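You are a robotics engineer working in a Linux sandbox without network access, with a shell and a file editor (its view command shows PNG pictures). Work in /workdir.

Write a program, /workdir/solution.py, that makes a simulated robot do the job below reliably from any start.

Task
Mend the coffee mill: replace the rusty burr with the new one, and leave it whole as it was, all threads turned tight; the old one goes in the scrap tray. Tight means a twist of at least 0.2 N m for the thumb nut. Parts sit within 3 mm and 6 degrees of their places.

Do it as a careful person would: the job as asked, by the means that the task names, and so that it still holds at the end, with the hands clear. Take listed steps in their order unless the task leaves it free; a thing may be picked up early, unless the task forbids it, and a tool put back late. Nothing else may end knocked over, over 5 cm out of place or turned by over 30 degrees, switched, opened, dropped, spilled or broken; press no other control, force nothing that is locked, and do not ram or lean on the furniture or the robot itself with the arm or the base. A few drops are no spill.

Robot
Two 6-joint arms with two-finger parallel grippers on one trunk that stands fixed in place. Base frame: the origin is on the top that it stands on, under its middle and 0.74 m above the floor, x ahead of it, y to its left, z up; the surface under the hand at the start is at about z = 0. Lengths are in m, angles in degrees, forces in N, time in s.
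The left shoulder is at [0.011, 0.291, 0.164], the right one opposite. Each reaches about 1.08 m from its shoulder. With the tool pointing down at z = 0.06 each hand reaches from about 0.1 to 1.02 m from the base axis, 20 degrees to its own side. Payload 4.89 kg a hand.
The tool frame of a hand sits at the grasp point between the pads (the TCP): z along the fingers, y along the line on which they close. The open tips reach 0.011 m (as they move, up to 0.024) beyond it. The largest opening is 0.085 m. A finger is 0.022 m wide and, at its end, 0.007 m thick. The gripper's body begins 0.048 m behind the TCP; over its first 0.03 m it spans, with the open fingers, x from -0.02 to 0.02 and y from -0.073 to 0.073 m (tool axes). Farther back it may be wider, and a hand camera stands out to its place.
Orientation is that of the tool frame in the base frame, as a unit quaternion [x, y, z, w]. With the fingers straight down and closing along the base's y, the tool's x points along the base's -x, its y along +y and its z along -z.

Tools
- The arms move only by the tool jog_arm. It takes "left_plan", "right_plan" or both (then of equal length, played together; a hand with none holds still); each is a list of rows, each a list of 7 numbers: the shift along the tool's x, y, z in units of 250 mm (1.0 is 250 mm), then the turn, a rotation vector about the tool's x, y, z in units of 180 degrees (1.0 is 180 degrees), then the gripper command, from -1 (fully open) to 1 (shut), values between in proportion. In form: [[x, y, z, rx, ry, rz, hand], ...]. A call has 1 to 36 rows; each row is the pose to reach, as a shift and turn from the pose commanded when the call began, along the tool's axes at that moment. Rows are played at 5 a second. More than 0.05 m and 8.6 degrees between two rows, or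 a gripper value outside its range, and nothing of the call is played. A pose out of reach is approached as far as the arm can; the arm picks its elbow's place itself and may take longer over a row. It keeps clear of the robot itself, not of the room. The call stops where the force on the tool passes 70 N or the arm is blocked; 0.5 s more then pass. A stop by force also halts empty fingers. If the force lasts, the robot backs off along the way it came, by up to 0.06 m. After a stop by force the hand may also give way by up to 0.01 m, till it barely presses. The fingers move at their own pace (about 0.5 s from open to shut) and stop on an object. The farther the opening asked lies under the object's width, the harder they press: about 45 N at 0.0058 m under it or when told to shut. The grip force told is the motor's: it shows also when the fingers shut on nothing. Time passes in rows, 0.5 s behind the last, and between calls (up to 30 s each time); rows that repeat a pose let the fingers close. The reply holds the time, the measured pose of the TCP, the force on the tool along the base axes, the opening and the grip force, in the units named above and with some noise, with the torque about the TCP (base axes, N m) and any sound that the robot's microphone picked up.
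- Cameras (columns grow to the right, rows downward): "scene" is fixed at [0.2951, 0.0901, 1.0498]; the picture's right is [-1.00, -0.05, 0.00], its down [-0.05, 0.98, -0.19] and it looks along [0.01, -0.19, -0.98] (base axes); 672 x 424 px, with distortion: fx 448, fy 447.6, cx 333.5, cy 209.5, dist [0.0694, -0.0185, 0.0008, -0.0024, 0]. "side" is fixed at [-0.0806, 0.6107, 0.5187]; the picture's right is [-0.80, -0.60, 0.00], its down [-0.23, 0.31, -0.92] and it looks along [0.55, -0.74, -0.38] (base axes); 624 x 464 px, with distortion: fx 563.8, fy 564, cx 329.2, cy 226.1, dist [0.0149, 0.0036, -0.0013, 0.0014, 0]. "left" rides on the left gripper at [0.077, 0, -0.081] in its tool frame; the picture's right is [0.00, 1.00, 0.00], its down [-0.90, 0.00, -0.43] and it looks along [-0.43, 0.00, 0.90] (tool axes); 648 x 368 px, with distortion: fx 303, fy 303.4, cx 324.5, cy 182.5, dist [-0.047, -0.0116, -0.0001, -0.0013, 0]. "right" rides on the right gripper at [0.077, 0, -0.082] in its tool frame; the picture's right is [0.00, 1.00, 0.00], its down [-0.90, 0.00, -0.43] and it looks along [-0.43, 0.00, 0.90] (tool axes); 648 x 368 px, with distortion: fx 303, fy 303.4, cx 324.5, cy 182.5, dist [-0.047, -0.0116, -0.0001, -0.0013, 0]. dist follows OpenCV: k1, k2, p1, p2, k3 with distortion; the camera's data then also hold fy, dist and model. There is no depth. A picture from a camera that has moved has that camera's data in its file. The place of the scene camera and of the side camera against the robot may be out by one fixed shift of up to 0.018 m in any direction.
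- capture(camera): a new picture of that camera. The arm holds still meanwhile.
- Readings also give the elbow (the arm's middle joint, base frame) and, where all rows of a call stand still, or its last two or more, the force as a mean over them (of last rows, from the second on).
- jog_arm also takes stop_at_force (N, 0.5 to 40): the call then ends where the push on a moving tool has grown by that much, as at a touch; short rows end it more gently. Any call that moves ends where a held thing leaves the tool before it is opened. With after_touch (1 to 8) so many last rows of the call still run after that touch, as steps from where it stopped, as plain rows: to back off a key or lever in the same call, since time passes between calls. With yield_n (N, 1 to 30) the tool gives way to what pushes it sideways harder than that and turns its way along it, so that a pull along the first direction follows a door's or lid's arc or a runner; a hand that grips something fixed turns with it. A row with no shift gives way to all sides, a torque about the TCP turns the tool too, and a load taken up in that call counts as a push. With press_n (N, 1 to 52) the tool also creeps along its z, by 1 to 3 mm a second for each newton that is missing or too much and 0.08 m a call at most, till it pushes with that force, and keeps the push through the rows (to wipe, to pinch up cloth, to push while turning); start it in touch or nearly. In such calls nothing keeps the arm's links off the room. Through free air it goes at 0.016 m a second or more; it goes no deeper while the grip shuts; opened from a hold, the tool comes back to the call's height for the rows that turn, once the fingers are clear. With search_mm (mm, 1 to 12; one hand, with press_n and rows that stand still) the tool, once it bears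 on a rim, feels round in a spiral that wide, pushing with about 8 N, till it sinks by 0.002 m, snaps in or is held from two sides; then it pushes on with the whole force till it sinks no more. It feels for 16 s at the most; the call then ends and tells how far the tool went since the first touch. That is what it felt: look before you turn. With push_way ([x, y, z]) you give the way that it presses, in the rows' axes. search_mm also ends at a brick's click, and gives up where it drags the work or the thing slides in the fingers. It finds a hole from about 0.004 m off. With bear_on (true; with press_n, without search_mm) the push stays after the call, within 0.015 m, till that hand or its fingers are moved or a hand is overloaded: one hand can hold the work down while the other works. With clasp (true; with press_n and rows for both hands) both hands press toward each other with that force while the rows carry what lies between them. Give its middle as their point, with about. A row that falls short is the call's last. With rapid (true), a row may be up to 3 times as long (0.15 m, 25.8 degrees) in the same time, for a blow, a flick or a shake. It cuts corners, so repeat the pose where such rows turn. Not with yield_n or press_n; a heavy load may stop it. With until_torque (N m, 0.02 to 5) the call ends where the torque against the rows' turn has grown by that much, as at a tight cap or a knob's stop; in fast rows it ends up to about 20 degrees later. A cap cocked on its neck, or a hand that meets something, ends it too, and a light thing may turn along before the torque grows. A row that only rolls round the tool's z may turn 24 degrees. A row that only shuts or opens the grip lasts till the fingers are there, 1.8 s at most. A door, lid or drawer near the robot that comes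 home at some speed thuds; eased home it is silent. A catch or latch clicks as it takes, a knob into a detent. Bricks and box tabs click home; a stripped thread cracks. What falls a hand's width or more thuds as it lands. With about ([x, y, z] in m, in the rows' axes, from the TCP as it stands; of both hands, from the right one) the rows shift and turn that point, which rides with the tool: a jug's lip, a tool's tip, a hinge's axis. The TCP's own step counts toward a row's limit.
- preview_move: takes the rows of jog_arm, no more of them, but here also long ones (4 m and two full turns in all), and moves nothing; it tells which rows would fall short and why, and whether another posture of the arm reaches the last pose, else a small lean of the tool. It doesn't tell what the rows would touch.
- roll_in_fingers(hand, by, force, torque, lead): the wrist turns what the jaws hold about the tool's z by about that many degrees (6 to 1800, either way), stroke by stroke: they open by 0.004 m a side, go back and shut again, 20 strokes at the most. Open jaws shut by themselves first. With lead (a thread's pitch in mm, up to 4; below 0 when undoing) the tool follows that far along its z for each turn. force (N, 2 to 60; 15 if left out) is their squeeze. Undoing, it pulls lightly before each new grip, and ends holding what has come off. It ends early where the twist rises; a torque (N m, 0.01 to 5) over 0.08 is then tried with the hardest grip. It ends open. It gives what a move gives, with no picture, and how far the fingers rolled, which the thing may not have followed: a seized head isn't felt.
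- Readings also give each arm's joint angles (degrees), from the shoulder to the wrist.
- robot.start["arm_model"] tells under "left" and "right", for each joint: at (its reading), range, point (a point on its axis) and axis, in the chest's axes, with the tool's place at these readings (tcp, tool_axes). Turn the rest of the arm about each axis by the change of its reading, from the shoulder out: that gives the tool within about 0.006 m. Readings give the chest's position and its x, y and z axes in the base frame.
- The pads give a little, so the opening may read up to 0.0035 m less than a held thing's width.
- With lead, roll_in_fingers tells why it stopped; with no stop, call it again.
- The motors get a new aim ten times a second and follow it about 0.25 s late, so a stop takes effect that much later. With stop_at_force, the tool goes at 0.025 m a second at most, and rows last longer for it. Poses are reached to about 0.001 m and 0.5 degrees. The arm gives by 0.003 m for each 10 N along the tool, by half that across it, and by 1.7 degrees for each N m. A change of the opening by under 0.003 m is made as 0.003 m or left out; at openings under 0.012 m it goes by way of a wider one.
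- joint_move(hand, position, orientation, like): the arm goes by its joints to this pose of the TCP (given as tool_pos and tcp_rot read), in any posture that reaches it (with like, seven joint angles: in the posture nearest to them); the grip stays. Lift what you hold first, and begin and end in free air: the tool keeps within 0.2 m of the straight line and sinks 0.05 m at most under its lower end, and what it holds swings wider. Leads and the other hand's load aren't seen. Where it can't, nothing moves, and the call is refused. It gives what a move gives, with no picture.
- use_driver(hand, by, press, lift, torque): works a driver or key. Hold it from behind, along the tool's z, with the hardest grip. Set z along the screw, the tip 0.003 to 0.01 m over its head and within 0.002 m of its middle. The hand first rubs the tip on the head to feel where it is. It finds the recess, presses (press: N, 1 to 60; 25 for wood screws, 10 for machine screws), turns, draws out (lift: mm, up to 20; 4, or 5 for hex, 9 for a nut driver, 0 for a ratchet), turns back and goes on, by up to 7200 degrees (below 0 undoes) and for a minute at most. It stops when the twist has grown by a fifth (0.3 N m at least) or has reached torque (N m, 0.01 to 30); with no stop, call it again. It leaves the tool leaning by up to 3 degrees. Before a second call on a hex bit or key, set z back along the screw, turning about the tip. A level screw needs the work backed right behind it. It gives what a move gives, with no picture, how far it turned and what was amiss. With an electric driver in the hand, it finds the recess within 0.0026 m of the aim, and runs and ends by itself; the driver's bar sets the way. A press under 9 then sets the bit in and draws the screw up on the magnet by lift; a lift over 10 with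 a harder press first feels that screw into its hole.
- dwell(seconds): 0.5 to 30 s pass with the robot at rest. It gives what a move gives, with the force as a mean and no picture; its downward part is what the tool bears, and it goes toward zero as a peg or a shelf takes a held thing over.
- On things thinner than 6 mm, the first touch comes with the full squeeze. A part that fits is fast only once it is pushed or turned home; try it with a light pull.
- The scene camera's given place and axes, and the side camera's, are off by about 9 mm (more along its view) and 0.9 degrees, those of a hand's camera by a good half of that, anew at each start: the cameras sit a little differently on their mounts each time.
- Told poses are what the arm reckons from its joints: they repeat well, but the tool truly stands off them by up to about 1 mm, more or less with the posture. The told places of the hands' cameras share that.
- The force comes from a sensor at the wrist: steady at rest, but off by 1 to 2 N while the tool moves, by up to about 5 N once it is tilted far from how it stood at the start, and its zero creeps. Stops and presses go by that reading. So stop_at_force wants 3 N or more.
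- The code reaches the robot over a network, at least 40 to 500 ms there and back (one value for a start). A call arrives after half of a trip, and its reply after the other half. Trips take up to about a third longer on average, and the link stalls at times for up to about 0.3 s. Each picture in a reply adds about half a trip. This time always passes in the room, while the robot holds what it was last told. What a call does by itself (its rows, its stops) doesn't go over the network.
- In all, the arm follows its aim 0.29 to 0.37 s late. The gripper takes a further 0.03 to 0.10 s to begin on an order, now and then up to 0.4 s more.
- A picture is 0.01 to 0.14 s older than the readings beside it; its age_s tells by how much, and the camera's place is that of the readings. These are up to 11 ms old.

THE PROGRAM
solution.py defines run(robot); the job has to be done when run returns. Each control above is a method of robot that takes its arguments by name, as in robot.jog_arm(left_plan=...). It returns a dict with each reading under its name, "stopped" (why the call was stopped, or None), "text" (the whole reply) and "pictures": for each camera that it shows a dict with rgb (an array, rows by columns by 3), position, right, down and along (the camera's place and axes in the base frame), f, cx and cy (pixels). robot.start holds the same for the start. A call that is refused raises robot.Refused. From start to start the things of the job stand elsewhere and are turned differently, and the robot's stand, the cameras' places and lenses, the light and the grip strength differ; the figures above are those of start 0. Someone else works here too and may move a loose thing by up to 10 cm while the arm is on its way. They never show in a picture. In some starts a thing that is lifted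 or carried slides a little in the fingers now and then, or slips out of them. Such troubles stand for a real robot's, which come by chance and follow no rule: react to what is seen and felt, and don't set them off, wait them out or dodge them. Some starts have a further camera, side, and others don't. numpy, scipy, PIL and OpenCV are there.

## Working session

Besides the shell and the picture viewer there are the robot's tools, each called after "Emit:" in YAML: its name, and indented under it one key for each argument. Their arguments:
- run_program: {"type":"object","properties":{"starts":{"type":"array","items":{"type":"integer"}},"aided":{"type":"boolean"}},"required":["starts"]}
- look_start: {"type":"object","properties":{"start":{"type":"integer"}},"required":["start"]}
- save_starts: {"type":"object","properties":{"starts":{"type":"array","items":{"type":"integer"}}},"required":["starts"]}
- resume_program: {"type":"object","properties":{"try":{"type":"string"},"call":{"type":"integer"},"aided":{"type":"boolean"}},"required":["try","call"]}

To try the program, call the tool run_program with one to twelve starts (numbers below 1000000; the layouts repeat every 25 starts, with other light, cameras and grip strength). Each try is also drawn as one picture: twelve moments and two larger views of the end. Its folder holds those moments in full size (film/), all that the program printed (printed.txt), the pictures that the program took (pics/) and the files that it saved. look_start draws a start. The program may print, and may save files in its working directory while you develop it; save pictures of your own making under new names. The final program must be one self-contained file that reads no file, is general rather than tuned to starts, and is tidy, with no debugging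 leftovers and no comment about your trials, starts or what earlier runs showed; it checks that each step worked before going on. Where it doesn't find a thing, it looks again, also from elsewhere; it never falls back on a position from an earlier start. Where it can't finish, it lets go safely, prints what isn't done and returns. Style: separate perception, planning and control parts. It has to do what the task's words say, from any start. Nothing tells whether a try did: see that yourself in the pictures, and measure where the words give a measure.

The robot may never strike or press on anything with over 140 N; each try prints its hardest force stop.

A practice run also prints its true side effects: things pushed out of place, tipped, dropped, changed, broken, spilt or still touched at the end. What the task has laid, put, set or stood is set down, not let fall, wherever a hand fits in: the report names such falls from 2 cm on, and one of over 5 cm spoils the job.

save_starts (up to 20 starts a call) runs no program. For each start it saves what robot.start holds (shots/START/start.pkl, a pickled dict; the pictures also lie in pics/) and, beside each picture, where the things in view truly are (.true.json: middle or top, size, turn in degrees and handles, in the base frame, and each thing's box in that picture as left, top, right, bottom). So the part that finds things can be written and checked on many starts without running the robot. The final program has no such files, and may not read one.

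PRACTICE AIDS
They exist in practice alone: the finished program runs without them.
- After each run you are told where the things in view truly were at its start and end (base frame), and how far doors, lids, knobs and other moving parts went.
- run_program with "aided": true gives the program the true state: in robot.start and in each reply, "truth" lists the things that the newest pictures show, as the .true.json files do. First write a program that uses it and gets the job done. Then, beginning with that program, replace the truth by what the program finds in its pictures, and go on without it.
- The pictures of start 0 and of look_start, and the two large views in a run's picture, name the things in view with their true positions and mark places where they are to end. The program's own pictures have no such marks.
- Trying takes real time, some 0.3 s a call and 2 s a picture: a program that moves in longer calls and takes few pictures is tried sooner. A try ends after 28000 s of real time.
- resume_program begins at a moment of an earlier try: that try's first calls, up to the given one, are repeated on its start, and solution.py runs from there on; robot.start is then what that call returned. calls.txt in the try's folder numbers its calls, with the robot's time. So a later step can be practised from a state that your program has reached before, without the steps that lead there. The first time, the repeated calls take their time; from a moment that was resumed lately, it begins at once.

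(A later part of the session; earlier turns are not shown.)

```bash
cd /workdir && cat src/e_job.py
```

```text
# ======================================================================================
# The job
# ======================================================================================

SURVEY = (Pose((0.36, 0.15, 0.40), tool_axes(0, 12)), Pose((0.29, -0.20, 0.38), tool_axes(0, 15)))
SEARCH_POINTS = ((0.30, -0.10), (0.25, -0.35), (0.25, 0.20), (0.45, -0.25), (0.45, 0.10),
                 (0.12, -0.10), (0.35, 0.42))
# The tool's yaw, lean, height and set-back for the views that calibrate the camera.
MILL_VIEWS = ((40, 0, 0.26, 0.02), (-20, 20, 0.30, -0.03), (-80, 0, 0.24, 0.0), (-140, 0, 0.25, 0.02))


def level(pose):
    return standing(*pose.p[:2], pose.yaw, pose.p[2])


class Job:
    """The steps of the repair. Each looks before it acts, checks its result and tries again."""

    TRIES = 6
    HOVER = 0.06
    TIGHT = 0.36
    SWING = 166.0

    def __init__(self, robot):
        self.observer = Observer()
        self.world, self.stack = self.observer.world, self.observer.stack
        self.hand, self.helper = Hand(robot, "left"), Hand(robot, "right")
        self.planner = Planner(robot.start, self.world)
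        self.planner.hands = {"left": self.hand, "right": self.helper}
        self.crank_yaw = 0.0

    def attempt(self, step, *arguments):
        for tries_left in reversed(range(self.TRIES)):
            try:
                return step(*arguments)
            except Setback as setback:
                if not tries_left:
                    raise
                print(f"Trying again: {setback}.")

    # ---- moving and looking ----------------------------------------------------------

    def go_over(self, poses, opening, merits=None, lift=0.0):
        """Go to lift above the best of the poses; give its index."""
        hand = self.hand
        if merits is None:
            merits = self.planner.rate(hand, poses, opening)
        index, path = self.planner.choose(hand, poses, merits, opening, lift)
        if hand.follow(path, None if hand.load else opening):
            self.check_grip()
            raise Setback("the arm was stopped on its way")
        return index

    def hunt(self, thing):
        """Look for a thing from one place after another, first where it was last seen."""
        lead = self.observer.company(thing)[0]
        points = [self.world[lead].p * [1, 1, 0]] * 3 if lead in self.world else []
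        eyes = []
        for point in points + [np.array([x, y, 0.0]) for x, y in SEARCH_POINTS]:
            poses = self.planner.viewpoints(self.hand, point)
            places = np.array([(pose @ self.hand.mount).p for pose in poses])
            opening = self.hand.opening if self.hand.load else MAX_OPENING
            merits = self.planner.rate(self.hand, poses, opening)
            for eye in eyes:
                merits *= ramp(np.linalg.norm(places - eye, axis=1), 0, 0.18)
            try:
                eyes.append(places[self.go_over(poses, opening, merits)])
            except NoWay:
                continue
            if self.spot(thing):
                return
        raise Trouble(f"the {thing.name} is nowhere to be seen")

    def spot(self, thing):
        """Take a picture from where the hand is; tell whether it shows the thing."""
        self.view = self.hand.look()
        self.observer.refresh(self.view, but=self.observer.company(thing))
        if not self.observer.find([self.view], thing):
            return False
        on_shaft = thing is CRANK and CRANK in self.stack
        return not on_shaft or self.observer.find_crank_on_shaft([self.view])

    def confirm(self, thing, tolerance):
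        """See that a thing is still within tolerance of where it was, and measure it anew."""
        before = self.world[thing]
        if not self.spot(thing):
            self.rise()
            self.hunt(thing)
            raise Setback(f"the {thing.name} did not show where it was expected")
        now = self.world[thing]
        if gap(before, now) > tolerance or abs(wrap(before.yaw - now.yaw)) > 15:
            self.rise()
            raise Setback(f"the {thing.name} has moved")

    def rise(self):
        """Go straight up until the hand and its load are clear of everything."""
        hand = self.hand
        poses = [hand.pose.raised(height) for height in np.arange(0, 0.16, 0.01)]
        room = self.planner.check(hand, poses, hand.opening)[0]
        clear = int(np.argmax(np.minimum(room, 0.015)))
        if clear:
            hand.slide(poses[clear], force=15)

    def survey(self):
        """Fold the right arm away, find the things and calibrate the left camera on the mill."""
        self.hand.follow(line(self.hand.pose, SURVEY[0]), MAX_OPENING)
        views = [self.hand.look()]
        if self.helper.follow(self.planner.arms["right"].fold(self.helper.pose)):
            raise Setback("the right arm did not fold away")
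        self.go_over(SURVEY[1:], MAX_OPENING)
        views.append(self.hand.look())
        if not any(self.observer.find([view], BOX) for view in reversed(views)):
            self.hunt(BOX)
        self.attempt(self.calibrate)
        for view in views:
            view.mount = self.hand.mount
        for thing in (LEAFLET, TRAY, NEW_BURR):
            if not self.observer.find(views, thing):
                self.hunt(thing)

    def calibrate(self):
        views, sightings = [], []
        for yaw, lean, height, back in MILL_VIEWS:
            R = tool_axes(yaw, lean)
            self.go_over([Pose(self.world[BOX].p + height * UP - back * R[:, 0], R)], MAX_OPENING)
            views.append(self.hand.look())
            sightings.append(self.observer.sight_mill(views[-1]))
            if not sightings[-1]:
                self.hunt(BOX)
                raise Setback("the mill did not show where it was expected")
        mount = self.observer.calibrate(views, sightings)
        if not mount:
            raise Setback("the views of the mill do not agree")
        self.hand.mount = mount
        self.crank_yaw = self.world[CRANK].yaw - self.world[BOX].yaw

    # ---- taking and setting down -----------------------------------------------------

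    def lift_for(self, pose, on_shaft):
        return SHAFT_TOP + 0.022 - pose.p[2] if on_shaft else self.HOVER

    def home(self, thing):
        """A part's pose in the whole mill."""
        return self.world[BOX] @ standing(0, 0, self.crank_yaw if thing is CRANK else 0, thing.seat)

    def reach_round(self, thing, grips):
        """Bring the open fingers round a part; give the grip that was chosen."""
        hand, on_shaft, opening = self.hand, thing in self.stack, grips[0].opening
        lift = self.lift_for(self.world[thing], on_shaft)
        poses = [level(self.world[thing]) @ grip.tool for grip in grips]
        merits = self.planner.rate(hand, poses, opening, self.observer.company(thing), lift)
        if not on_shaft:
            at_home = [self.home(thing) @ grip.tool for grip in grips]
            fits = self.planner.rate(hand, at_home, opening, self.observer.company(BOX), 0.09)
            merits *= {CRANK: fits, NEW_BURR: 1.0}.get(thing, 0.6 + 0.4 * fits)
        hover = self.HOVER if not on_shaft else {NUT: 0.045, CRANK: 0.045, COVER: 0.06}.get(thing, 0.125)
        grip = grips[self.go_over(poses, opening, merits, hover)]
        self.confirm(thing, 0.012)
        goal = level(self.world[thing]) @ grip.tool
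        if gap(goal, hand.pose) > 0.002 or not thing.is_round:
            hand.slide(goal.raised(hover))
        if hand.slide(goal, 0.005, force=6, rest=2) and hand.pose.p[2] > goal.p[2] + 0.0015:
            self.rise()
            raise Setback(f"the fingers met something on the way to the {thing.name}")
        self.confirm(thing, 0.005)
        goal = level(self.world[thing]) @ grip.tool
        if np.linalg.norm(goal.p - self.view.tool.p) > 0.0006:
            hand.slide(hand.pose.shifted(goal.p - self.view.tool.p))
        return grip

    def pick(self, thing, grips=None):
        grip = self.reach_round(thing, grips or GRIPS[thing])
        self.hand.set_opening(0.0)
        if abs(self.hand.opening - grip.width) > 0.002:
            self.hand.set_opening(grip.opening)
            self.rise()
            raise Setback(f"the fingers did not close on the {thing.name} as they should")
        self.take_up(thing, grip)

    def take_up(self, thing, grip):
        """Lift the gripped part clear of where it was."""
        hand, on_shaft = self.hand, thing in self.stack
        pose = self.world.pop(thing)
        hand.load, hand.grip, hand.hold = thing, grip, hand.measured.inverse() @ pose
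        hand.hold.p[1] = grip.tool.inverse().p[1]
        clear = hand.pose.raised(self.lift_for(pose, on_shaft))
        if on_shaft:
            self.stack.remove(thing)
            if hand.slide(clear.raised(-0.018), 0.005, force=15):
                self.check_grip()
                raise Trouble(f"the {thing.name} sticks on the shaft")
        hand.slide(clear, 0.015)
        self.check_grip()

    def check_grip(self):
        hand = self.hand
        if hand.load and hand.opening < 0.5 * hand.grip.width:
            thing, hand.load = hand.load, None
            hand.stand_still()
            self.world[thing] = standing(*(hand.pose @ hand.hold).p[:2])
            self.hunt(thing)
            raise Setback(f"the {thing.name} slipped from the fingers")

    def load_has_slid(self):
        """Measure the held part in the last picture; tell whether it has moved in the fingers."""
        hand = self.hand
        self.check_grip()
        hold = self.observer.find_load(self.view)
        if hold is None:
            return False
        corners = hand.load.corners
        if np.linalg.norm(hold.apply(corners) - hand.hold.apply(corners), axis=1).mean() < 0.002:
            return False
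        hand.hold = hold
        return True

    def carry_over(self, targets, touching=(), lift=HOVER):
        """Bring the load to lift above one of the targets, turned as suits the arm."""
        hand = self.hand
        turns = range(0, 360, 15) if hand.load.is_round else (0,)
        places = [target @ standing(0, 0, yaw) for target in targets for yaw in turns]
        poses = [place @ hand.hold.inverse() for place in places]
        merits = self.planner.rate(hand, poses, hand.grip.opening, touching, lift)
        merits *= np.repeat(np.linspace(1.0, 0.85, len(targets)), len(turns))
        if BOX in touching and hand.load in (HOPPER, COVER):
            merits[1:] *= 0.5
        return places[self.go_over(poses, hand.opening, merits, lift)]

    def let_go(self, place):
        hand = self.hand
        self.world[hand.load], hand.load = place, None
        hand.set_opening(hand.grip.opening)

    def set_down(self, place):
        """Lower the load on to a level surface, let go and see that it stands there."""
        hand, thing = self.hand, self.hand.load
        self.load_has_slid()
        goal = place @ hand.hold.inverse()
        hand.slide(goal.raised(0.03))
        hand.slide(goal.raised(-0.0015), 0.004, force=7 if thing is HOPPER else 4)
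        self.check_grip()
        if hand.measured.p[2] > goal.p[2] + 0.008:
            hand.slide(goal.raised(self.HOVER))
            raise Setback(f"the {thing.name} met something on its way down")
        self.let_go(place)
        hand.slide(hand.pose.raised(self.HOVER), 0.015, rest=1)
        if not self.spot(thing):
            self.hunt(thing)

    def park(self):
        """Set the load down on a free spot of the table."""
        place = self.carry_over(self.planner.free_spots(self.hand, self.hand.load)[:12])
        self.view = self.hand.look()
        self.observer.refresh(self.view)
        self.set_down(place)

    def take_off(self, thing):
        if thing in self.stack:
            self.pick(thing)
        if self.hand.load:
            self.park()

    def scrap_old_burr(self):
        if not self.hand.load:
            self.pick(OLD_BURR)
        place = self.carry_over([self.world[TRAY].raised(TRAY_FLOOR)], [TRAY])
        self.confirm(TRAY, 0.012)
        self.set_down(Pose(self.world[TRAY].p + TRAY_FLOOR * UP, place.R))
        if gap(self.world[OLD_BURR], self.world[TRAY]) > 0.035:
            raise Setback("the rusty burr is not in the tray")

    def bring_near(self, thing):
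        """Move a burr to a free spot if the leaning grip has too little room where it stands."""
        if not self.hand.load:
            grips = GRIPS[thing]
            poses = [self.world[thing] @ grip.tool for grip in grips]
            merits = self.planner.rate(self.hand, poses, grips[0].opening, [thing], 0.2)
            if merits.max() > 0.8:
                return
            self.pick(thing, UPRIGHT_BURR_GRIPS)
        self.park()

    def bring_over_shaft(self, thing):
        """Hold a part true over the shaft; give the tool's pose that would seat it."""
        hand = self.hand
        if thing is NEW_BURR and (not hand.load or hand.grip in UPRIGHT_BURR_GRIPS):
            self.bring_near(thing)
        if not hand.load:
            self.pick(thing)
        lift = self.lift_for(self.home(thing), True)
        place = self.carry_over([self.home(thing)], self.observer.company(BOX), lift)
        spin = standing(0, 0, place.yaw - self.home(thing).yaw)
        self.confirm(BOX, 0.012)
        if self.load_has_slid():
            self.park()
            raise Setback(f"the {thing.name} has slid in the fingers")
        return self.home(thing) @ spin @ hand.hold.inverse()

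    def put_on(self, thing):
        """Slide a part down the shaft on to its seat."""
        hand = self.hand
        seated = self.bring_over_shaft(thing)
        entry = seated.raised(SHAFT_TOP - thing.seat)
        push = 7 if thing is HOPPER else 5
        hand.slide(entry.raised(0.005), rest=2)
        if hand.slide(entry.raised(-0.006), 0.002, force=4):
            hand.feel_for_hole()
            if hand.pose.p[2] < entry.p[2] - 0.003:
                seated = hand.pose.raised(seated.p[2] - hand.pose.p[2])
        if hand.pose.p[2] < entry.p[2] - 0.003:
            hand.slide(seated.raised(-0.0015), 0.005, force=push)
        self.check_grip()
        if hand.measured.p[2] > seated.p[2] + 0.0025:
            hand.slide(hand.pose.raised(entry.p[2] + 0.02 - hand.pose.p[2]), 0.005, force=15)
            raise Setback(f"the {thing.name} did not go down to its seat")
        self.let_go(self.home(thing))
        self.stack.append(thing)
        hand.slide(hand.pose.raised(0.02), 0.005, force=10)
        hand.slide(hand.pose.raised(entry.p[2] + 0.025 - hand.pose.p[2]), rest=1)
        if not self.spot(thing):
            self.hunt(thing)

    # ---- the thumb nut ---------------------------------------------------------------

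    def nut_height(self):
        return (self.hand.measured @ GRIPS[NUT][0].tool.inverse()).p[2]

    def on_nut(self, height):
        """The TCP's place for the nut at this height."""
        return self.world[BOX].p + GRIPS[NUT][0].tool.p + height * UP

    def stroke(self, sense, height, **options):
        """Turn the open hand back, then the nut as far as the wrist goes; give its new height.

        sense is 1 to undo and -1 to do up.
        """
        hand = self.hand
        hand.roll(hand.wrist_roll + sense * self.SWING, 0.038, self.on_nut(height))
        begin = hand.wrist_roll
        angle = sense * self.SWING - begin
        hand.roll(-angle, 0.024, self.on_nut(height + angle / 360 * THREAD_PITCH), **options)
        if hand.opening < 0.025:
            raise Setback("the nut was not between the fingers")
        return height + (hand.wrist_roll - begin) / 360 * THREAD_PITCH

    def nut_is_free(self):
        """Pull lightly on the gripped nut; tell whether it comes along."""
        hand = self.hand
        before, low = hand.pose, hand.measured.p[2]
        hand.slide(before.raised(0.005), 0.0015, force=8)
        if hand.measured.p[2] > low + 0.0035 and not hand.reading["stopped"]:
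            return True
        hand.slide(before)
        return False

    def undo_nut(self):
        hand = self.hand
        if NUT in self.stack:
            ready = [grip for grip in GRIPS[NUT]]
            grip = self.reach_round(NUT, ready)
            for _ in range(12):
                height = self.stroke(1, self.world[NUT].p[2])
                free = NUT.seat + THREAD_LENGTH
                self.world[NUT] = self.world[BOX].raised(min(height, free))
                if height > free + 0.0003 and self.nut_is_free():
                    break
            else:
                raise Trouble("the nut does not come off")
            hand.set_opening(0.0)
            self.world[NUT] = hand.measured @ grip.tool.inverse()
            self.take_up(NUT, grip)
        if hand.load:
            self.park()

    def start_nut(self):
        """Set the nut on the shaft and turn it until the thread holds it."""
        hand = self.hand
        seated = self.bring_over_shaft(NUT)
        hand.roll(hand.wrist_roll - self.SWING, hand.asked)
        held = hand.pose @ hand.hold
        entry = hand.pose.shifted(self.home(NUT).p + THREAD_LENGTH * UP - held.p)
        hand.slide(entry.raised(0.008), rest=2)
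        hand.slide(entry.raised(-0.002), 0.002, force=4)
        if hand.measured.p[2] > entry.p[2] + 0.002:
            hand.feel_for_hole()
        self.check_grip()
        height = self.nut_height()
        hand.roll(2 * self.SWING, hand.asked, self.on_nut(height - THREAD_PITCH), press_n=4,
                  until_torque=0.15)
        if self.nut_is_free():
            self.rise()
            raise Setback("the nut did not catch its thread")
        self.let_go(self.home(NUT).raised(THREAD_LENGTH - THREAD_PITCH))
        self.stack.append(NUT)

    def tighten_nut(self):
        hand = self.hand
        for _ in range(10):
            height = max(self.stroke(-1, self.world[NUT].p[2], until_torque=0.12), NUT.seat)
            self.world[NUT] = self.world[BOX].raised(height)
            if hand.reading["stopped"]:
                break
        hand.roll(hand.wrist_roll - max(hand.wrist_roll, 0), 0.038, self.on_nut(NUT.seat))
        hand.stand_still()
        zero = hand.twist
        hand.set_opening(0.0)
        for _ in range(25):
            hand.roll(5, 0.0)
            if hand.twist - zero > self.TIGHT:
                break
        else:
            raise Setback("the nut does not get tight")
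        hand.set_opening(0.046)
        self.world[NUT] = self.home(NUT)
        hand.slide(hand.pose.raised(0.05), rest=1)
        self.spot(CRANK)

    # ---- the whole -------------------------------------------------------------------

    def steps(self):
        return [("find the things", self.survey),
                ("take the thumb nut off", self.undo_nut),
                *[(f"take the {t.name} off", self.take_off, t) for t in (CRANK, COVER, HOPPER)],
                ("put the rusty burr in the scrap tray", self.scrap_old_burr),
                *[(f"put the {t.name} on", self.put_on, t) for t in (NEW_BURR, HOPPER, COVER, CRANK)],
                ("start the thumb nut", self.start_nut),
                ("tighten the thumb nut", self.tighten_nut)]

    def withdraw(self):
        self.rise()
        self.hand.slide(self.hand.pose.raised(max(0.0, 0.34 - self.hand.pose.p[2])), 0.03)


def run(robot):
    job = Job(robot)
    steps = job.steps()
    try:
        while steps:
            job.attempt(*steps[0][1:])
            steps.pop(0)
        print("The mill is mended.")
    except (Trouble, robot.Refused) as trouble:
        print(f"Stopped: {trouble}. Not done: {'; '.join(step[0] for step in steps)}.")
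    job.withdraw()
```

```bash
cd /workdir && cat dev/rec.py dev/base.py dev/build.sh; ls runs; nproc
```

```text
import pickle as _pickle, time as _time
_T = []
def _trace(*a): _T.append(' '.join(map(str, a)))
_print = print
class _Recorder:
    def __init__(self, robot):
        self._robot, self.start, self.Refused = robot, robot.start, robot.Refused
        self.log = [('start', {}, robot.start)]
    def __getattr__(self, name):
        def call(**kw):
            import sys
            f = sys._getframe(1); chain = []
            while f: chain.append(f.f_code.co_name); f = f.f_back
            chain = [c for c in chain[::-1] if c not in ('attempt', 'jog', 'follow', 'picture', 'look', 'run', '<module>', '_run_code', '_run_module_as_main', 'wrapped')]
            r = getattr(self._robot, name)(**kw)
            self.log.append((name, kw, dict(r, chain=chain)))
            if name == 'jog_arm':
                h = 'left' if 'left_plan' in kw else 'right'
                ex = [l[:110] for l in r['text'].split('\n') if not l.startswith(('left_', 'right_', 'chest', 'time', 'left joints', 'right joints', 'head pan'))]
                _trace(len(self.log)-1, '/'.join(chain), 't', r['time'], h[0], r[h+'_tool_pos'], 'F', r[h+'_wrist_force'], 'Tz', r[h+'_ft_torque'][2], 'w', r[h+'_gripper_width'], 'g', r[h+'_grasp_force'], 'q6', r[h+'_joint angles'][-1], *ex)
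            else: _trace(len(self.log)-1, '/'.join(chain), name)
            return r
        return call
def _wrap(cls, name, after):
    if not hasattr(cls, name): return
    old = getattr(cls, name)
    def wrapped(self, *a, **k):
        t = _time.process_time(); out = old(self, *a, **k); after(self, a, out, _time.process_time()-t); return out
    setattr(cls, name, wrapped)
def _cmp(th, P):
    T = TRUTH(next(r for n, k, r in REC.log[::-1] if r['pictures']))
    s = f'{np.round(P.p, 4).tolist()} y{P.yaw:.1f} t{P.tilt:.1f}'
    if th in T: s += f' ERR {np.round((P.p-T[th].p)*1000, 1).tolist()} y{wrap(P.yaw-T[th].yaw, th.symmetry):.1f} truetilt {T[th].ttilt}'
    return s
def _state(self):
    r = next(r for n, k, r in REC.log[::-1] if r['pictures'])
    r['world'] = {t.name: (p.p.copy(), p.R.copy()) for t, p in self.world.items()}; r['stack'] = [t.name for t in self.stack]
    return r
def _f(self, a, out, dt):
    th = self.company(a[1])[0]; r = _state(self); v = a[0][-1]
    r['mount'] = (v.mount.p, v.mount.R); r['load'] = {t.name: (p.p, p.R) for t, p in v.load.items()}
    _trace('      find', a[1].name, out, f'u{_U[0]:.2f}', _cmp(th, self.world[th]) if th in self.world else '', f'{dt:.1f}s'); _U[0] = 0
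def _fl(self, a, out, dt):
    v = a[0]; (th, P), = v.load.items(); r = _state(self); r['mount'] = (v.mount.p, v.mount.R); r['load'] = {th.name: (P.p, P.R)}
    if out:
        Q = v.tool @ out; d = P.inverse() @ Q
        _trace('      load', th.name, f'u{_U[0]:.2f} slip', np.round(v.tool.R.T @ (Q.p-P.p)*1000, 1).tolist(), np.round(v.tool.R.T @ P.R @ rotation_vector(d.R), 1).tolist(), _cmp(th, Q))
    else: _trace('      load', th.name, f'u{_U[0]:.2f} NONE', _cmp(th, P))
    _U[0] = 0
_U = [0]
_run = run
def run(robot):
    global print, fit_edges
    rec = _Recorder(robot)
    globals()['REC'] = rec
    def print(*a): _print(f'[{len(rec.log)-1}]', *a); _trace('>>>>>', *a)
    _fe = fit_edges
    def fit_edges(*a, **k):
        f = _fe(*a, **k); _U[0] = max(_U[0], f.support()); return f
    _wrap(Observer, 'find', _f); _wrap(Observer, 'find_load', _fl)
    _wrap(Observer, 'find_crank_on_shaft', lambda s, a, out, dt: (_state(s), _trace('      crank', out, f'u{_U[0]:.2f}', _cmp(CRANK, s.world[CRANK]), f'{dt:.1f}s'), _U.__setitem__(0, 0)))
    try: _run(rec)
    finally:
        open('trace.txt', 'w').write('\n'.join(_T)+'\n')
        log = []
        for n, kw, r in rec.log:
            r = dict(r); r['pictures'] = {c: dict(p, rgb=cv2.imencode('.png', p['rgb'])[1].tobytes()) for c, p in r['pictures'].items()}
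            log.append((n, kw, r))
        for i in range(0, len(log), 40): _pickle.dump(log[i:i+40], open(f'log{i//40:02d}.pkl', 'wb'))
def TRUTH(r):
    names = {'coffee mill box': BOX, 'new burr': NEW_BURR, 'rusty burr': OLD_BURR, 'mill hopper': HOPPER, 'hopper cover': COVER, 'mill crank': CRANK, 'thumb nut': NUT, 'scrap tray': TRAY, 'leaflet': LEAFLET}
    W = {}
    for t in r.get('truth', []):
        th = names.get(t['name'])
        if th is None: continue
        if 'centre' not in t: W.setdefault(th, standing(*t['top'][:2], t['yaw'])).ttilt = 0; continue
        P = standing(*t['centre'][:2], t['yaw'] + (90 if th is LEAFLET else 0), t['centre'][2] - t['size'][2]/2)
        if th is CRANK: P = P @ Pose((-0.042, 0, 0))
        P.ttilt = t['tilt']; W[th] = P
    return W
import pickle, json, glob, time, sys, os
_names=[n for n in ('a_geometry','b_perception','c_planning','d_control','e_job') if os.path.exists(f'/workdir/src/{n}.py')]
for _n in _names: exec(compile(open(f'/workdir/src/{_n}.py').read(),f'/workdir/src/{_n}.py','exec'))
if 'run' not in globals():
    def run(r): pass
exec(open('/workdir/dev/rec.py').read())
np.set_printoptions(linewidth=200,suppress=True,precision=4)
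def load(d):
    log=sum([pickle.load(open(f,'rb')) for f in sorted(glob.glob(f'/workdir/runs/{d}/log*.pkl'))],[])
    for n,kw,r in log:
        for c,p in r['pictures'].items(): p['rgb']=cv2.imdecode(np.frombuffer(p['rgb'],np.uint8),1)
    return log
def toolpose(r,side='left'): return Pose(r[side+'_tool_pos'],Rotation.from_quat(r[side+'_tcp_rot']).as_matrix())
def views_of(log,side='left'):
    st=log[0][2]; told=toolpose(st,side).inverse()@camera_pose(st['pictures'][side]); out=[]; W={}
    for i,(n,kw,r) in enumerate(log):
        if side+'_gripper_width' in r: op=float(np.clip(r[side+'_gripper_width'],0,0.085))
        W={**W,**TRUTH(r)}
        if side in r['pictures']:
            p=r['pictures'][side]; v=View(p,camera_pose(p)@told.inverse(),told,op); v.truth=W; v.now=TRUTH(r); v.call=i; out.append(v)
    return out
def overlay(v,poses,scene={},s=3,crop=True,pad=15,fingers=False,size=None):
    im=v.picture['rgb']; P=[];C=[]
    for t in poses:
        o=Outline(v,t,{**scene,**poses})
        if len(o.points):
            px,n=o.trace(poses[t]); e,_,sure=o.match(poses[t],1.5); P.append(px); C.append(sure*(np.linalg.norm(e-px,axis=1)<1.3))
    if fingers:
        for so in v.fingers.solids:
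            px=v.project(v.tool.apply(so.outline(v.mount.p)[0])); P.append(px); C.append(np.zeros(len(px)))
    P=np.vstack(P) if P else np.zeros((0,2)); C=np.concatenate(C) if C else []
    lo=np.array([0,0]); hi=np.array(im.shape[1::-1])
    if crop and len(P): lo=np.maximum(P.min(0)-pad,0).astype(int); hi=np.minimum(P.max(0)+pad,hi).astype(int)
    if size: s=size/max(hi-lo)
    im=cv2.resize(im[lo[1]:hi[1],lo[0]:hi[0]],None,fx=s,fy=s,interpolation=cv2.INTER_CUBIC)
    for p,c in zip(P,C): cv2.circle(im,tuple(np.round(((p-lo+0.5)*s-0.5)*16).astype(int).tolist()),18,(0,255,0) if c>0.5 else (255,0,255),-1,cv2.LINE_AA,4)
    return im[::-1,::-1].copy()
def sheet(ims,c=3,f='/tmp/m.png',labels=None):
    w=max(i.shape[1] for i in ims);h=max(i.shape[0] for i in ims); W=np.zeros((h*((len(ims)+c-1)//c),w*c,3),np.uint8)
    for k,i in enumerate(ims):
        W[k//c*h:k//c*h+i.shape[0],k%c*w:k%c*w+i.shape[1]]=i
        if labels: cv2.putText(W,str(labels[k]),(k%c*w+3,k//c*h+14),0,0.5,(0,255,255),1,cv2.LINE_AA)
    cv2.imwrite(f,W[...,::-1])
def regress(samples,reach=3):
    """samples: (view, poses, scene). Prints radius/height corrections per ring."""
    from collections import defaultdict
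    G=defaultdict(list)
    for v,poses,scene in samples:
        for t in poses:
            o=Outline(v,t,{**scene,**poses})
            if not len(o.points): continue
            px,n=o.trace(poses[t]); e,_,sure=o.match(poses[t],reach); r=((e-px)*n).sum(1)
            for p,tg,q,nn,rr,su in zip(o.points,o.tangents,px,n,r,sure):
                if su<0.9: continue
                c=np.array([KNOB_X,0,0]) if t is CRANK and p[0]>0.06 and p[2]>0.0051 else np.zeros(3)
                d=(p-c)*[1,1,0]
                if abs(tg[2])<1e-6:
                    rad=np.cross(tg,UP); rad*=np.sign(rad@d); key=(t.name,'ring',round(float(p[2]),4),round(float(rad@d),4),bool(c.any()))
                else: rad=unit(d); key=(t.name,'side',round(float(p[2])/0.006)*0.006,round(float(np.linalg.norm(d)),3),bool(c.any()))
                J=[((v.project(poses[t].apply(p+1e-3*a))-q)*nn).sum() for a in (rad,UP,np.array([1.,0,0])*c.any())]
                G[key].append(J+[rr])
    for k in sorted(G):
        A=np.array(G[k])
        if len(A)<25: continue
        w=np.ones(len(A))
        for _ in range(10):
            x=np.linalg.solve(A[:,:3].T*w@A[:,:3]+0.3*np.eye(3),A[:,:3].T@(w*A[:,3])); r=A[:,3]-A[:,:3]@x; w=1/(1+(r/0.6)**2)
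        print(k,len(A),'dr,dz,dx mm',np.round(x,2),'mad px %.2f'%np.median(np.abs(r)))
def fileview(f,opening=0.085,start=15):
    p=json.load(open(f[:-4]+'.json')); p['rgb']=cv2.imread(f)[...,::-1].copy(); side='left' if 'left' in f else 'right'
    st=pickle.load(open(f'/workdir/shots/{start}/start.pkl','rb')); told=toolpose(st,side).inverse()@camera_pose(st['pictures'][side])
    return View(p,camera_pose(p)@told.inverse(),told,opening)
def start_truth(s): return TRUTH({'truth':sum([json.load(open(x))['things'] for x in glob.glob(f'/workdir/shots/{s}/pics/*.true.json')],[])})
#!/bin/bash
cd /workdir
( for f in src/a_geometry.py src/b_perception.py src/c_planning.py src/d_control.py; do python3 -c "import sys;print(open('$f').read().strip('\n')+'\n\n')"; done; cat "$@" ) > solution.py
python3 -m py_compile solution.py && wc -l solution.py
003_start15
004_start15
005_start15
006_start15
007_start15
008_start15
009_start0
009_start1
009_start2
009_start3
010_start10
010_start11
010_start12
010_start13
010_start14
010_start16
010_start4
010_start5
010_start6
010_start7
010_start8
010_start9
011_start2
2
```

```bash
cd /workdir/runs/011_start2 && ls | head -80 | tr '\n' ' '; grep -v " capture$" trace.txt | grep -v "find " | cut -c1-190 | awk 'NR>150' | head -190
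```

```text
calls.txt film film.png log00.pkl log01.pkl log02.pkl log03.pkl log04.pkl log05.pkl log06.pkl pics printed.txt solution.py trace.txt 181 start_nut/bring_over_shaft/pick/reach_round/slide t 374.3 l [0.3144, 0.0732, 0.0255] F [0.4, 0.0, 0.7] Tz 0.02 w 0.046 g 0.0 q6 -84.5
183 start_nut/bring_over_shaft/pick/reach_round/slide t 375.5 l [0.3136, 0.0742, 0.0252] F [0.1, 0.2, 0.4] Tz 0.02 w 0.046 g 0.1 q6 -84.5
184 start_nut/bring_over_shaft/pick/set_opening t 377.3 l [0.3135, 0.0742, 0.0253] F [0.0, 0.3, 1.1] Tz 0.02 w 0.0275 g 44.5 q6 -84.5
185 start_nut/bring_over_shaft/pick/take_up/slide t 379.1 l [0.3133, 0.0749, 0.0851] F [-0.1, 0.4, -0.6] Tz 0.0 w 0.0275 g 44.6 q6 -84.6
186 start_nut/bring_over_shaft/carry_over/go_over t 382.0 l [0.3155, -0.0885, 0.2387] F [-0.3, 0.5, -0.3] Tz 0.01 w 0.0275 g 44.5 q6 -60.2
      load thumb nut u0.48 slip [2.0, -0.0, -0.7] [0.0, -10.4, -0.0] [0.3168, -0.088, 0.214] y160.0 t10.4 ERR [0.8, -0.0, 1.0] y0.0 truetilt 0
188 start_nut/bring_over_shaft/park/carry_over/go_over t 385.5 l [0.391, 0.0943, 0.084] F [0.5, 0.4, -0.9] Tz 0.01 w 0.0275 g 45.2 q6 -43.1
      load thumb nut u0.75 slip [-1.4, -0.2, 0.6] [0.0, -1.3, -0.0] [0.3906, 0.0982, 0.0591] y-165.2 t1.4 ERR [0.6, 0.2, 0.1] y-0.0 truetilt 10
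190 start_nut/bring_over_shaft/park/set_down/slide t 386.8 l [0.3914, 0.0941, 0.0532] F [1.1, 0.5, -0.5] Tz 0.03 w 0.0275 g 44.5 q6 -43.1
191 start_nut/bring_over_shaft/park/set_down/slide t 389.2 l [0.3918, 0.0939, 0.0272] F [0.5, 0.3, -0.9] Tz 0.0 w 0.0275 g 44.6 q6 -43.2 stopped in row 8 (left hand): the force on the tool c
192 start_nut/bring_over_shaft/park/set_down/let_go/set_opening t 390.4 l [0.3918, 0.0939, 0.0272] F [0.8, 0.2, -0.1] Tz 0.01 w 0.0464 g 0.1 q6 -43.1
193 start_nut/bring_over_shaft/park/set_down/slide t 392.1 l [0.3913, 0.0943, 0.087] F [0.9, 0.5, -0.3] Tz 0.0 w 0.0464 g 0.0 q6 -42.7
>>>>> Trying again: the thumb nut has slid in the fingers.
195 start_nut/bring_over_shaft/pick/reach_round/go_over t 393.8 l [0.3907, 0.097, 0.0858] F [0.5, 0.4, 0.3] Tz 0.0 w 0.0464 g 0.1 q6 -47.1
197 start_nut/bring_over_shaft/pick/reach_round/slide t 397.7 l [0.3909, 0.0972, 0.0255] F [0.4, -0.1, 0.4] Tz 0.01 w 0.0464 g 0.0 q6 -47.1
199 start_nut/bring_over_shaft/pick/set_opening t 399.8 l [0.3909, 0.0971, 0.0257] F [0.2, 0.0, 0.5] Tz -0.01 w 0.026 g 44.6 q6 -47.1
200 start_nut/bring_over_shaft/pick/take_up/slide t 401.3 l [0.3902, 0.0974, 0.0854] F [0.5, -0.3, -0.9] Tz -0.01 w 0.026 g 44.1 q6 -47.1
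201 start_nut/bring_over_shaft/carry_over/go_over t 404.3 l [0.316, -0.0881, 0.2395] F [0.4, 0.6, -0.2] Tz 0.01 w 0.026 g 44.5 q6 -59.7
      load thumb nut u0.44 slip [-1.4, -0.0, 5.8] [0.0, 10.6, -0.0] [0.316, -0.0908, 0.2082] y160.4 t10.7 ERR [0.0, -3.8, -5.8] y-0.0 truetilt 1
203 start_nut/bring_over_shaft/park/carry_over/go_over t 408.1 l [0.3909, 0.1073, 0.0904] F [0.0, -0.3, 0.6] Tz 0.02 w 0.026 g 44.7 q6 -84.3
      load thumb nut u0.70 slip [3.6, 0.0, -2.4] [-0.0, 7.5, -0.0] [0.3913, 0.1028, 0.0615] y165.1 t7.4 ERR [0.3, -3.2, -3.5] y0.0 truetilt 10
205 start_nut/bring_over_shaft/park/set_down/slide t 409.4 l [0.3918, 0.1073, 0.0582] F [-0.3, -0.2, 0.8] Tz 0.06 w 0.026 g 44.5 q6 -88.7
206 start_nut/bring_over_shaft/park/set_down/slide t 412.0 l [0.3915, 0.107, 0.0284] F [0.0, 0.3, 2.6] Tz 0.05 w 0.026 g 44.5 q6 -88.6 stopped in row 8 (left hand): the force on the tool cha
207 start_nut/bring_over_shaft/park/set_down/let_go/set_opening t 413.2 l [0.3915, 0.107, 0.0284] F [0.3, 0.2, 1.7] Tz 0.03 w 0.046 g 0.1 q6 -88.6
208 start_nut/bring_over_shaft/park/set_down/slide t 415.1 l [0.3914, 0.1068, 0.0886] F [-0.3, 0.1, 1.1] Tz 0.04 w 0.046 g 0.0 q6 -88.6
>>>>> Trying again: the thumb nut has slid in the fingers.
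210 start_nut/bring_over_shaft/pick/reach_round/go_over t 417.0 l [0.3907, 0.1001, 0.0858] F [0.3, 0.6, 0.2] Tz 0.01 w 0.046 g 0.0 q6 -77.8
212 start_nut/bring_over_shaft/pick/reach_round/slide t 420.9 l [0.3898, 0.1, 0.0256] F [0.3, 0.1, 0.7] Tz 0.01 w 0.046 g 0.0 q6 -78.0
214 start_nut/bring_over_shaft/pick/reach_round/slide t 422.1 l [0.3897, 0.1012, 0.0256] F [0.3, 0.1, 0.6] Tz 0.02 w 0.046 g 0.0 q6 -78.1
215 start_nut/bring_over_shaft/pick/set_opening t 424.0 l [0.3898, 0.1012, 0.0257] F [0.5, 0.6, 0.2] Tz 0.01 w 0.026 g 45.1 q6 -78.1
216 start_nut/bring_over_shaft/pick/take_up/slide t 425.5 l [0.3896, 0.1012, 0.0852] F [0.5, 0.1, -0.5] Tz -0.01 w 0.026 g 45.2 q6 -78.1
217 start_nut/bring_over_shaft/carry_over/go_over t 428.7 l [0.3169, -0.0862, 0.2402] F [0.7, 0.0, -0.2] Tz 0.0 w 0.026 g 44.9 q6 -60.6
      load thumb nut u0.40 NONE [0.3174, -0.0882, 0.2145] y160.2 t0.5 ERR [0.4, -2.2, 0.5] y0.0 truetilt 0
219 start_nut/roll t 431.8 l [0.317, -0.0861, 0.2401] F [0.5, 0.4, -0.3] Tz 0.01 w 0.026 g 44.8 q6 165.8
220 start_nut/slide t 433.2 l [0.3166, -0.0883, 0.2235] F [0.5, 0.3, -0.3] Tz 0.01 w 0.026 g 45.0 q6 166.1
221 start_nut/slide t 434.8 l [0.3163, -0.0884, 0.2181] F [0.5, 0.1, 0.8] Tz 0.02 w 0.026 g 45.2 q6 166.1 stopped in row 5 (left hand): the force on the tool changed by as much as was asked;
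222 start_nut/feel_for_hole t 440.5 l [0.316, -0.0869, 0.2151] F [0.5, 0.5, 1.1] Tz 0.0 w 0.0256 g 44.4 q6 166.0 the left tool went since the first touch: [-0.0005, 0.0013, -0.0029] stopped 
223 start_nut/roll t 444.6 l [0.3159, -0.0871, 0.214] F [-0.5, 3.0, 1.3] Tz 0.02 w 0.026 g 45.6 q6 -166.1
224 start_nut/nut_is_free/slide t 446.2 l [0.3158, -0.0872, 0.214] F [-0.4, 0.8, -0.1] Tz -0.01 w 0.026 g 45.1 q6 -166.0 stopped in row 4 (left hand): the force on the tool changed by as muc
225 start_nut/nut_is_free/slide t 447.2 l [0.3157, -0.0872, 0.214] F [-0.7, 3.2, 0.8] Tz 0.01 w 0.0256 g 44.3 q6 -165.9
226 start_nut/let_go/set_opening t 448.3 l [0.3161, -0.0881, 0.214] F [0.2, 0.1, 0.4] Tz 0.0 w 0.046 g 0.0 q6 -166.0
227 tighten_nut/stroke/roll t 452.5 l [0.3162, -0.0886, 0.2135] F [0.6, -0.1, 0.4] Tz -0.01 w 0.038 g 0.0 q6 166.1
228 tighten_nut/stroke/roll t 456.6 l [0.3161, -0.0871, 0.2123] F [-3.4, 7.2, 1.8] Tz 0.02 w 0.026 g 10.0 q6 -166.2
229 tighten_nut/stroke/roll t 461.6 l [0.3162, -0.0886, 0.212] F [0.3, 0.0, 0.2] Tz 0.0 w 0.0384 g 0.0 q6 166.1
230 tighten_nut/stroke/roll t 465.7 l [0.3159, -0.0875, 0.2115] F [-0.8, 6.9, 1.7] Tz 0.02 w 0.026 g 9.8 q6 -166.1
231 tighten_nut/stroke/roll t 470.8 l [0.3164, -0.0886, 0.2108] F [0.3, 0.3, 0.5] Tz 0.01 w 0.0384 g 0.1 q6 166.0
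232 tighten_nut/stroke/roll t 475.0 l [0.3164, -0.0871, 0.2101] F [-0.9, 6.7, 1.9] Tz 0.04 w 0.026 g 8.9 q6 -166.0
233 tighten_nut/stroke/roll t 479.6 l [0.3165, -0.0889, 0.2099] F [0.4, -0.1, 0.7] Tz 0.0 w 0.0376 g 0.0 q6 166.1
234 tighten_nut/stroke/roll t 484.6 l [0.3163, -0.0871, 0.2088] F [-0.1, 4.8, 1.5] Tz 0.03 w 0.026 g 8.7 q6 -166.3
235 tighten_nut/stroke/roll t 489.1 l [0.3166, -0.0887, 0.2088] F [0.3, 0.3, 0.5] Tz 0.0 w 0.0376 g 0.0 q6 166.2
236 tighten_nut/stroke/roll t 493.7 l [0.3159, -0.0875, 0.2077] F [-0.3, 6.8, 1.8] Tz 0.04 w 0.026 g 9.2 q6 -165.8
237 tighten_nut/stroke/roll t 498.6 l [0.3163, -0.0887, 0.2077] F [0.1, 0.0, 0.5] Tz 0.01 w 0.0376 g 0.0 q6 165.8
238 tighten_nut/stroke/roll t 502.5 l [0.3157, -0.0876, 0.2066] F [0.5, 0.4, 0.4] Tz -0.09 w 0.026 g 9.8 q6 -117.4 stopped in row 16 (left hand): the torque grew by the amount asked; the com
239 tighten_nut/roll t 504.7 l [0.3166, -0.0887, 0.2073] F [0.6, 0.2, 0.6] Tz 0.0 w 0.0384 g 0.1 q6 4.4
240 tighten_nut/stand_still t 505.8 l [0.3165, -0.0885, 0.2074] F [0.5, 0.1, 0.5] Tz 0.01 w 0.0384 g 0.1 q6 4.2
241 tighten_nut/set_opening t 507.0 l [0.317, -0.0879, 0.2077] F [2.3, 2.3, 1.2] Tz 0.04 w 0.0275 g 44.0 q6 4.3
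242 tighten_nut/roll t 507.9 l [0.3169, -0.0879, 0.2077] F [3.3, 0.6, 0.4] Tz 0.33 w 0.0275 g 44.7 q6 -0.1
243 tighten_nut/roll t 508.9 l [0.3169, -0.0879, 0.2077] F [3.5, 0.8, 0.4] Tz 0.44 w 0.0275 g 44.5 q6 -5.0
244 tighten_nut/set_opening t 510.0 l [0.3166, -0.088, 0.2076] F [0.5, 0.3, 0.6] Tz 0.01 w 0.0464 g 0.1 q6 -6.2
245 tighten_nut/slide t 511.6 l [0.3162, -0.0877, 0.2576] F [-0.1, 0.2, 0.1] Tz -0.01 w 0.0464 g 0.0 q6 -6.2
      crank True u0.53 [0.3167, -0.0883, 0.168] y-114.7 t0.0 ERR [-0.0, -1.4, 0.5] y0.3 truetilt 0 0.2s
>>>>> The mill is mended.
247 withdraw/slide t 513.3 l [0.3174, -0.0876, 0.3398] F [0.3, 0.6, -0.2] Tz 0.0 w 0.0464 g 0.1 q6 -6.2
```

```bash
cd /workdir/runs/011_start2 && grep -v " capture$" trace.txt | grep -v "find " | cut -c1-175 | awk 'NR>92 && NR<=150' | sed 's/put_on\///; s/bring_over_shaft/bos/; s/stopped in row/STOP/; s/(left hand): the force on the tool//'
```

```text
110 scrap_old_burr/set_down/let_go/set_opening t 237.5 l [0.212, 0.2233, 0.0288] F [1.9, -0.1, -1.0] Tz 0.1 w 0.0464 g 0.0 q6 -26.7
111 scrap_old_burr/set_down/slide t 239.3 l [0.2113, 0.2235, 0.088] F [1.7, -0.2, -1.3] Tz 0.06 w 0.0464 g 0.0 q6 -26.7
113 bos/pick/reach_round/go_over t 245.1 l [0.2198, -0.235, 0.0853] F [2.1, 0.4, 0.4] Tz 0.07 w 0.0464 g 0.0 q6 22.0
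115 bos/pick/reach_round/slide t 248.8 l [0.2197, -0.2349, 0.025] F [2.3, 0.0, 0.2] Tz 0.06 w 0.0464 g 0.0 q6 22.0
117 bos/pick/reach_round/slide t 250.0 l [0.2194, -0.2341, 0.0259] F [2.1, -0.2, 0.1] Tz 0.03 w 0.0464 g 0.2 q6 22.0
118 bos/pick/set_opening t 251.8 l [0.2197, -0.2341, 0.026] F [2.6, -0.4, 0.0] Tz 0.03 w 0.0363 g 45.0 q6 22.0
119 bos/pick/take_up/slide t 253.4 l [0.2195, -0.2346, 0.0858] F [2.1, -0.1, -1.4] Tz 0.01 w 0.0363 g 44.9 q6 22.0
120 bos/carry_over/go_over t 256.4 l [0.3204, -0.0913, 0.24] F [2.2, -0.2, -1.7] Tz 0.03 w 0.0363 g 44.2 q6 8.5
      load new burr u0.78 slip [-0.2, -0.4, -0.3] [-0.1, -0.3, -0.2] [0.3151, -0.0878, 0.2145] y-4.7 t0.2 ERR [0.1, 0.2, 0.5] y0.0 truetilt 0
122 slide t 257.9 l [0.3206, -0.0909, 0.2228] F [1.9, 0.2, -1.8] Tz 0.05 w 0.0363 g 44.6 q6 8.9
123 slide t 259.9 l [0.3205, -0.0908, 0.2124] F [2.4, 0.3, -0.8] Tz 0.07 w 0.0363 g 44.5 q6 8.9
124 slide t 264.9 l [0.321, -0.0899, 0.116] F [2.2, 0.4, 0.2] Tz 0.06 w 0.0363 g 44.9 q6 8.7 STOP 20  changed by as much as 
125 let_go/set_opening t 266.0 l [0.3209, -0.09, 0.116] F [2.0, 0.1, -0.1] Tz 0.11 w 0.0456 g 0.0 q6 8.7
126 slide t 267.8 l [0.321, -0.0898, 0.1358] F [2.1, -0.2, -0.4] Tz 0.03 w 0.0456 g 0.1 q6 8.7
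127 slide t 269.9 l [0.321, -0.0902, 0.243] F [2.0, 0.5, -1.1] Tz 0.07 w 0.0456 g 0.1 q6 8.8
129 bos/pick/reach_round/go_over t 273.4 l [0.3624, 0.16, 0.1249] F [1.7, 0.1, 0.6] Tz 0.0 w 0.0147 g 0.1 q6 3.2
131 bos/pick/reach_round/slide t 277.4 l [0.3625, 0.1594, 0.0635] F [2.0, 0.1, -0.3] Tz 0.01 w 0.0147 g 0.1 q6 3.2
133 bos/pick/set_opening t 278.6 l [0.3626, 0.1593, 0.0643] F [3.5, -0.6, 1.8] Tz -0.01 w 0.0044 g 42.2 q6 3.2
134 bos/pick/take_up/slide t 280.2 l [0.3616, 0.1594, 0.124] F [2.2, 0.3, -3.0] Tz 0.03 w 0.0044 g 41.7 q6 3.1
135 bos/carry_over/go_over t 284.6 l [0.3204, -0.1285, 0.2785] F [2.0, -0.1, -1.9] Tz -0.03 w 0.0044 g 42.0 q6 29.7
      load hopper u0.95 slip [-1.2, -0.5, 0.2] [0.1, -1.7, 0.2] [0.316, -0.0878, 0.2132] y-20.1 t1.8 ERR [0.0, 0.2, -0.8] y-0.0 truetilt 0
137 slide t 286.3 l [0.3199, -0.1285, 0.2612] F [2.1, -0.3, -2.3] Tz -0.04 w 0.0044 g 42.0 q6 29.7
138 slide t 288.2 l [0.3199, -0.1286, 0.2507] F [1.6, -0.2, -1.8] Tz -0.03 w 0.0044 g 41.5 q6 29.7
139 slide t 293.0 l [0.3199, -0.1286, 0.1544] F [1.8, 0.2, 2.9] Tz -0.02 w 0.0044 g 42.1 q6 29.8
140 let_go/set_opening t 295.0 l [0.3197, -0.1285, 0.1545] F [2.2, -0.1, 0.6] Tz -0.02 w 0.0147 g 0.1 q6 29.8
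141 slide t 296.6 l [0.3196, -0.1285, 0.1724] F [1.6, 0.2, 0.6] Tz -0.01 w 0.0147 g 0.0 q6 29.8
142 slide t 298.7 l [0.3196, -0.1287, 0.2814] F [1.6, 0.0, 0.6] Tz -0.04 w 0.0147 g 0.1 q6 29.8
144 bos/pick/reach_round/go_over t 301.7 l [0.4393, 0.1019, 0.1042] F [-0.2, -0.2, 0.4] Tz 0.0 w 0.0441 g 0.0 q6 -5.8
146 bos/pick/reach_round/slide t 305.6 l [0.44, 0.0995, 0.0437] F [-0.2, 0.0, 0.4] Tz 0.02 w 0.0441 g 0.0 q6 -5.6
148 bos/pick/reach_round/slide t 306.7 l [0.4389, 0.1005, 0.0444] F [0.1, -0.2, 0.9] Tz 0.01 w 0.0441 g 0.0 q6 -5.6
149 bos/pick/set_opening t 308.5 l [0.4389, 0.1005, 0.0445] F [0.3, -0.6, 0.7] Tz 0.01 w 0.0239 g 44.2 q6 -5.6
150 bos/pick/take_up/slide t 310.0 l [0.4394, 0.1005, 0.1045] F [0.2, -0.1, -0.6] Tz 0.0 w 0.0239 g 44.6 q6 -5.6
151 bos/carry_over/go_over t 314.0 l [0.314, -0.0875, 0.2587] F [0.0, 0.1, -0.4] Tz 0.02 w 0.0239 g 44.4 q6 29.4
      load cover u0.96 slip [0.4, -0.6, -0.4] [0.0, -0.9, 0.0] [0.3152, -0.0884, 0.2145] y-20.4 t0.8 ERR [0.2, -0.4, -0.0] y-0.0 truetilt 0
153 slide t 315.6 l [0.315, -0.0872, 0.2412] F [-0.4, 0.2, -0.8] Tz 0.02 w 0.0239 g 44.4 q6 29.8
154 slide t 317.5 l [0.3152, -0.087, 0.2337] F [-0.2, 0.9, -0.9] Tz 0.01 w 0.0239 g 44.0 q6 29.8 STOP 6  changed by as much 
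155 feel_for_hole t 327.9 l [0.3151, -0.0868, 0.1796] F [-0.1, 0.6, 1.2] Tz 0.01 w 0.0239 g 44.4 q6 29.8 the left tool went since the first touch: [0.0002, 0.0004, -0.0
156 slide t 328.8 l [0.3152, -0.0869, 0.1796] F [-0.5, 0.7, 3.7] Tz 0.03 w 0.0239 g 44.3 q6 29.8
157 let_go/set_opening t 330.0 l [0.3153, -0.0866, 0.178] F [0.2, -0.2, 0.9] Tz 0.01 w 0.0441 g 0.2 q6 29.8
158 slide t 331.5 l [0.3153, -0.0869, 0.1979] F [0.0, 0.0, 0.2] Tz -0.01 w 0.0441 g 0.0 q6 29.8
159 slide t 333.3 l [0.315, -0.0867, 0.2612] F [0.2, 0.1, 0.2] Tz -0.01 w 0.0441 g 0.0 q6 29.8
161 bos/pick/reach_round/go_over t 336.6 l [0.1886, 0.0522, 0.0852] F [0.6, -0.4, 0.5] Tz 0.0 w 0.0473 g 0.1 q6 -40.3
163 bos/pick/reach_round/slide t 337.7 l [0.1898, 0.0515, 0.0852] F [-0.1, -0.2, 0.1] Tz 0.02 w 0.0473 g 0.0 q6 -40.4
164 bos/pick/reach_round/slide t 341.2 l [0.1899, 0.0509, 0.0256] F [-0.2, 0.1, 0.8] Tz 0.02 w 0.0473 g 0.1 q6 -40.3
166 bos/pick/reach_round/slide t 342.3 l [0.1888, 0.0526, 0.0256] F [0.1, 0.3, 0.2] Tz 0.01 w 0.0473 g 0.1 q6 -40.3
167 bos/pick/set_opening t 343.5 l [0.1888, 0.0524, 0.0257] F [0.5, 0.0, 0.6] Tz 0.02 w 0.026 g 44.9 q6 -40.2
168 bos/pick/take_up/slide t 345.2 l [0.1882, 0.0527, 0.0859] F [-0.1, -0.1, -1.0] Tz 0.01 w 0.026 g 44.7 q6 -40.2
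169 bos/carry_over/go_over t 348.2 l [0.3166, -0.0868, 0.2393] F [0.0, 0.1, -0.3] Tz 0.02 w 0.026 g 44.1 q6 -60.0
      load crank u0.80 slip [-0.1, -0.4, 0.2] [-0.1, -1.5, -0.7] [0.3169, -0.0888, 0.2134] y-108.7 t1.4 ERR [0.2, -1.5, -0.1] y0.3 truetilt 0
171 slide t 349.7 l [0.3166, -0.0867, 0.2225] F [0.2, 0.5, 0.0] Tz 0.01 w 0.026 g 44.5 q6 -60.1
172 slide t 351.4 l [0.3164, -0.0865, 0.2156] F [0.3, -0.2, 0.1] Tz 0.01 w 0.026 g 45.5 q6 -60.2 STOP 6  changed by as much 
173 feel_for_hole t 362.4 l [0.3155, -0.0852, 0.1936] F [0.9, -1.0, 0.9] Tz 0.0 w 0.026 g 45.0 q6 -60.2 the left tool went since the first touch: [-0.0009, 0.0009, -0.0
174 slide t 363.3 l [0.3156, -0.0852, 0.1936] F [0.3, 0.4, 3.0] Tz 0.0 w 0.026 g 44.7 q6 -60.2
175 let_go/set_opening t 364.5 l [0.3155, -0.0854, 0.1923] F [0.1, 0.5, 0.4] Tz 0.01 w 0.046 g 0.0 q6 -60.2
176 slide t 366.0 l [0.3152, -0.0851, 0.2123] F [0.2, 0.1, -0.1] Tz -0.01 w 0.046 g 0.0 q6 -60.2
177 slide t 367.4 l [0.3154, -0.0851, 0.2427] F [0.1, -0.1, 0.3] Tz 0.0 w 0.046 g 0.0 q6 -60.2
      crank True u0.71 [0.316, -0.0881, 0.1694] y-109.6 t7.0 ERR [0.6, -0.6, 4.9] y0.4 truetilt 7 0.3s
179 start_nut/bos/pick/reach_round/go_over t 370.6 l [0.3151, 0.074, 0.0854] F [-0.1, 0.1, 0.7] Tz 0.02 w 0.046 g 0.0 q6 -84.6
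```

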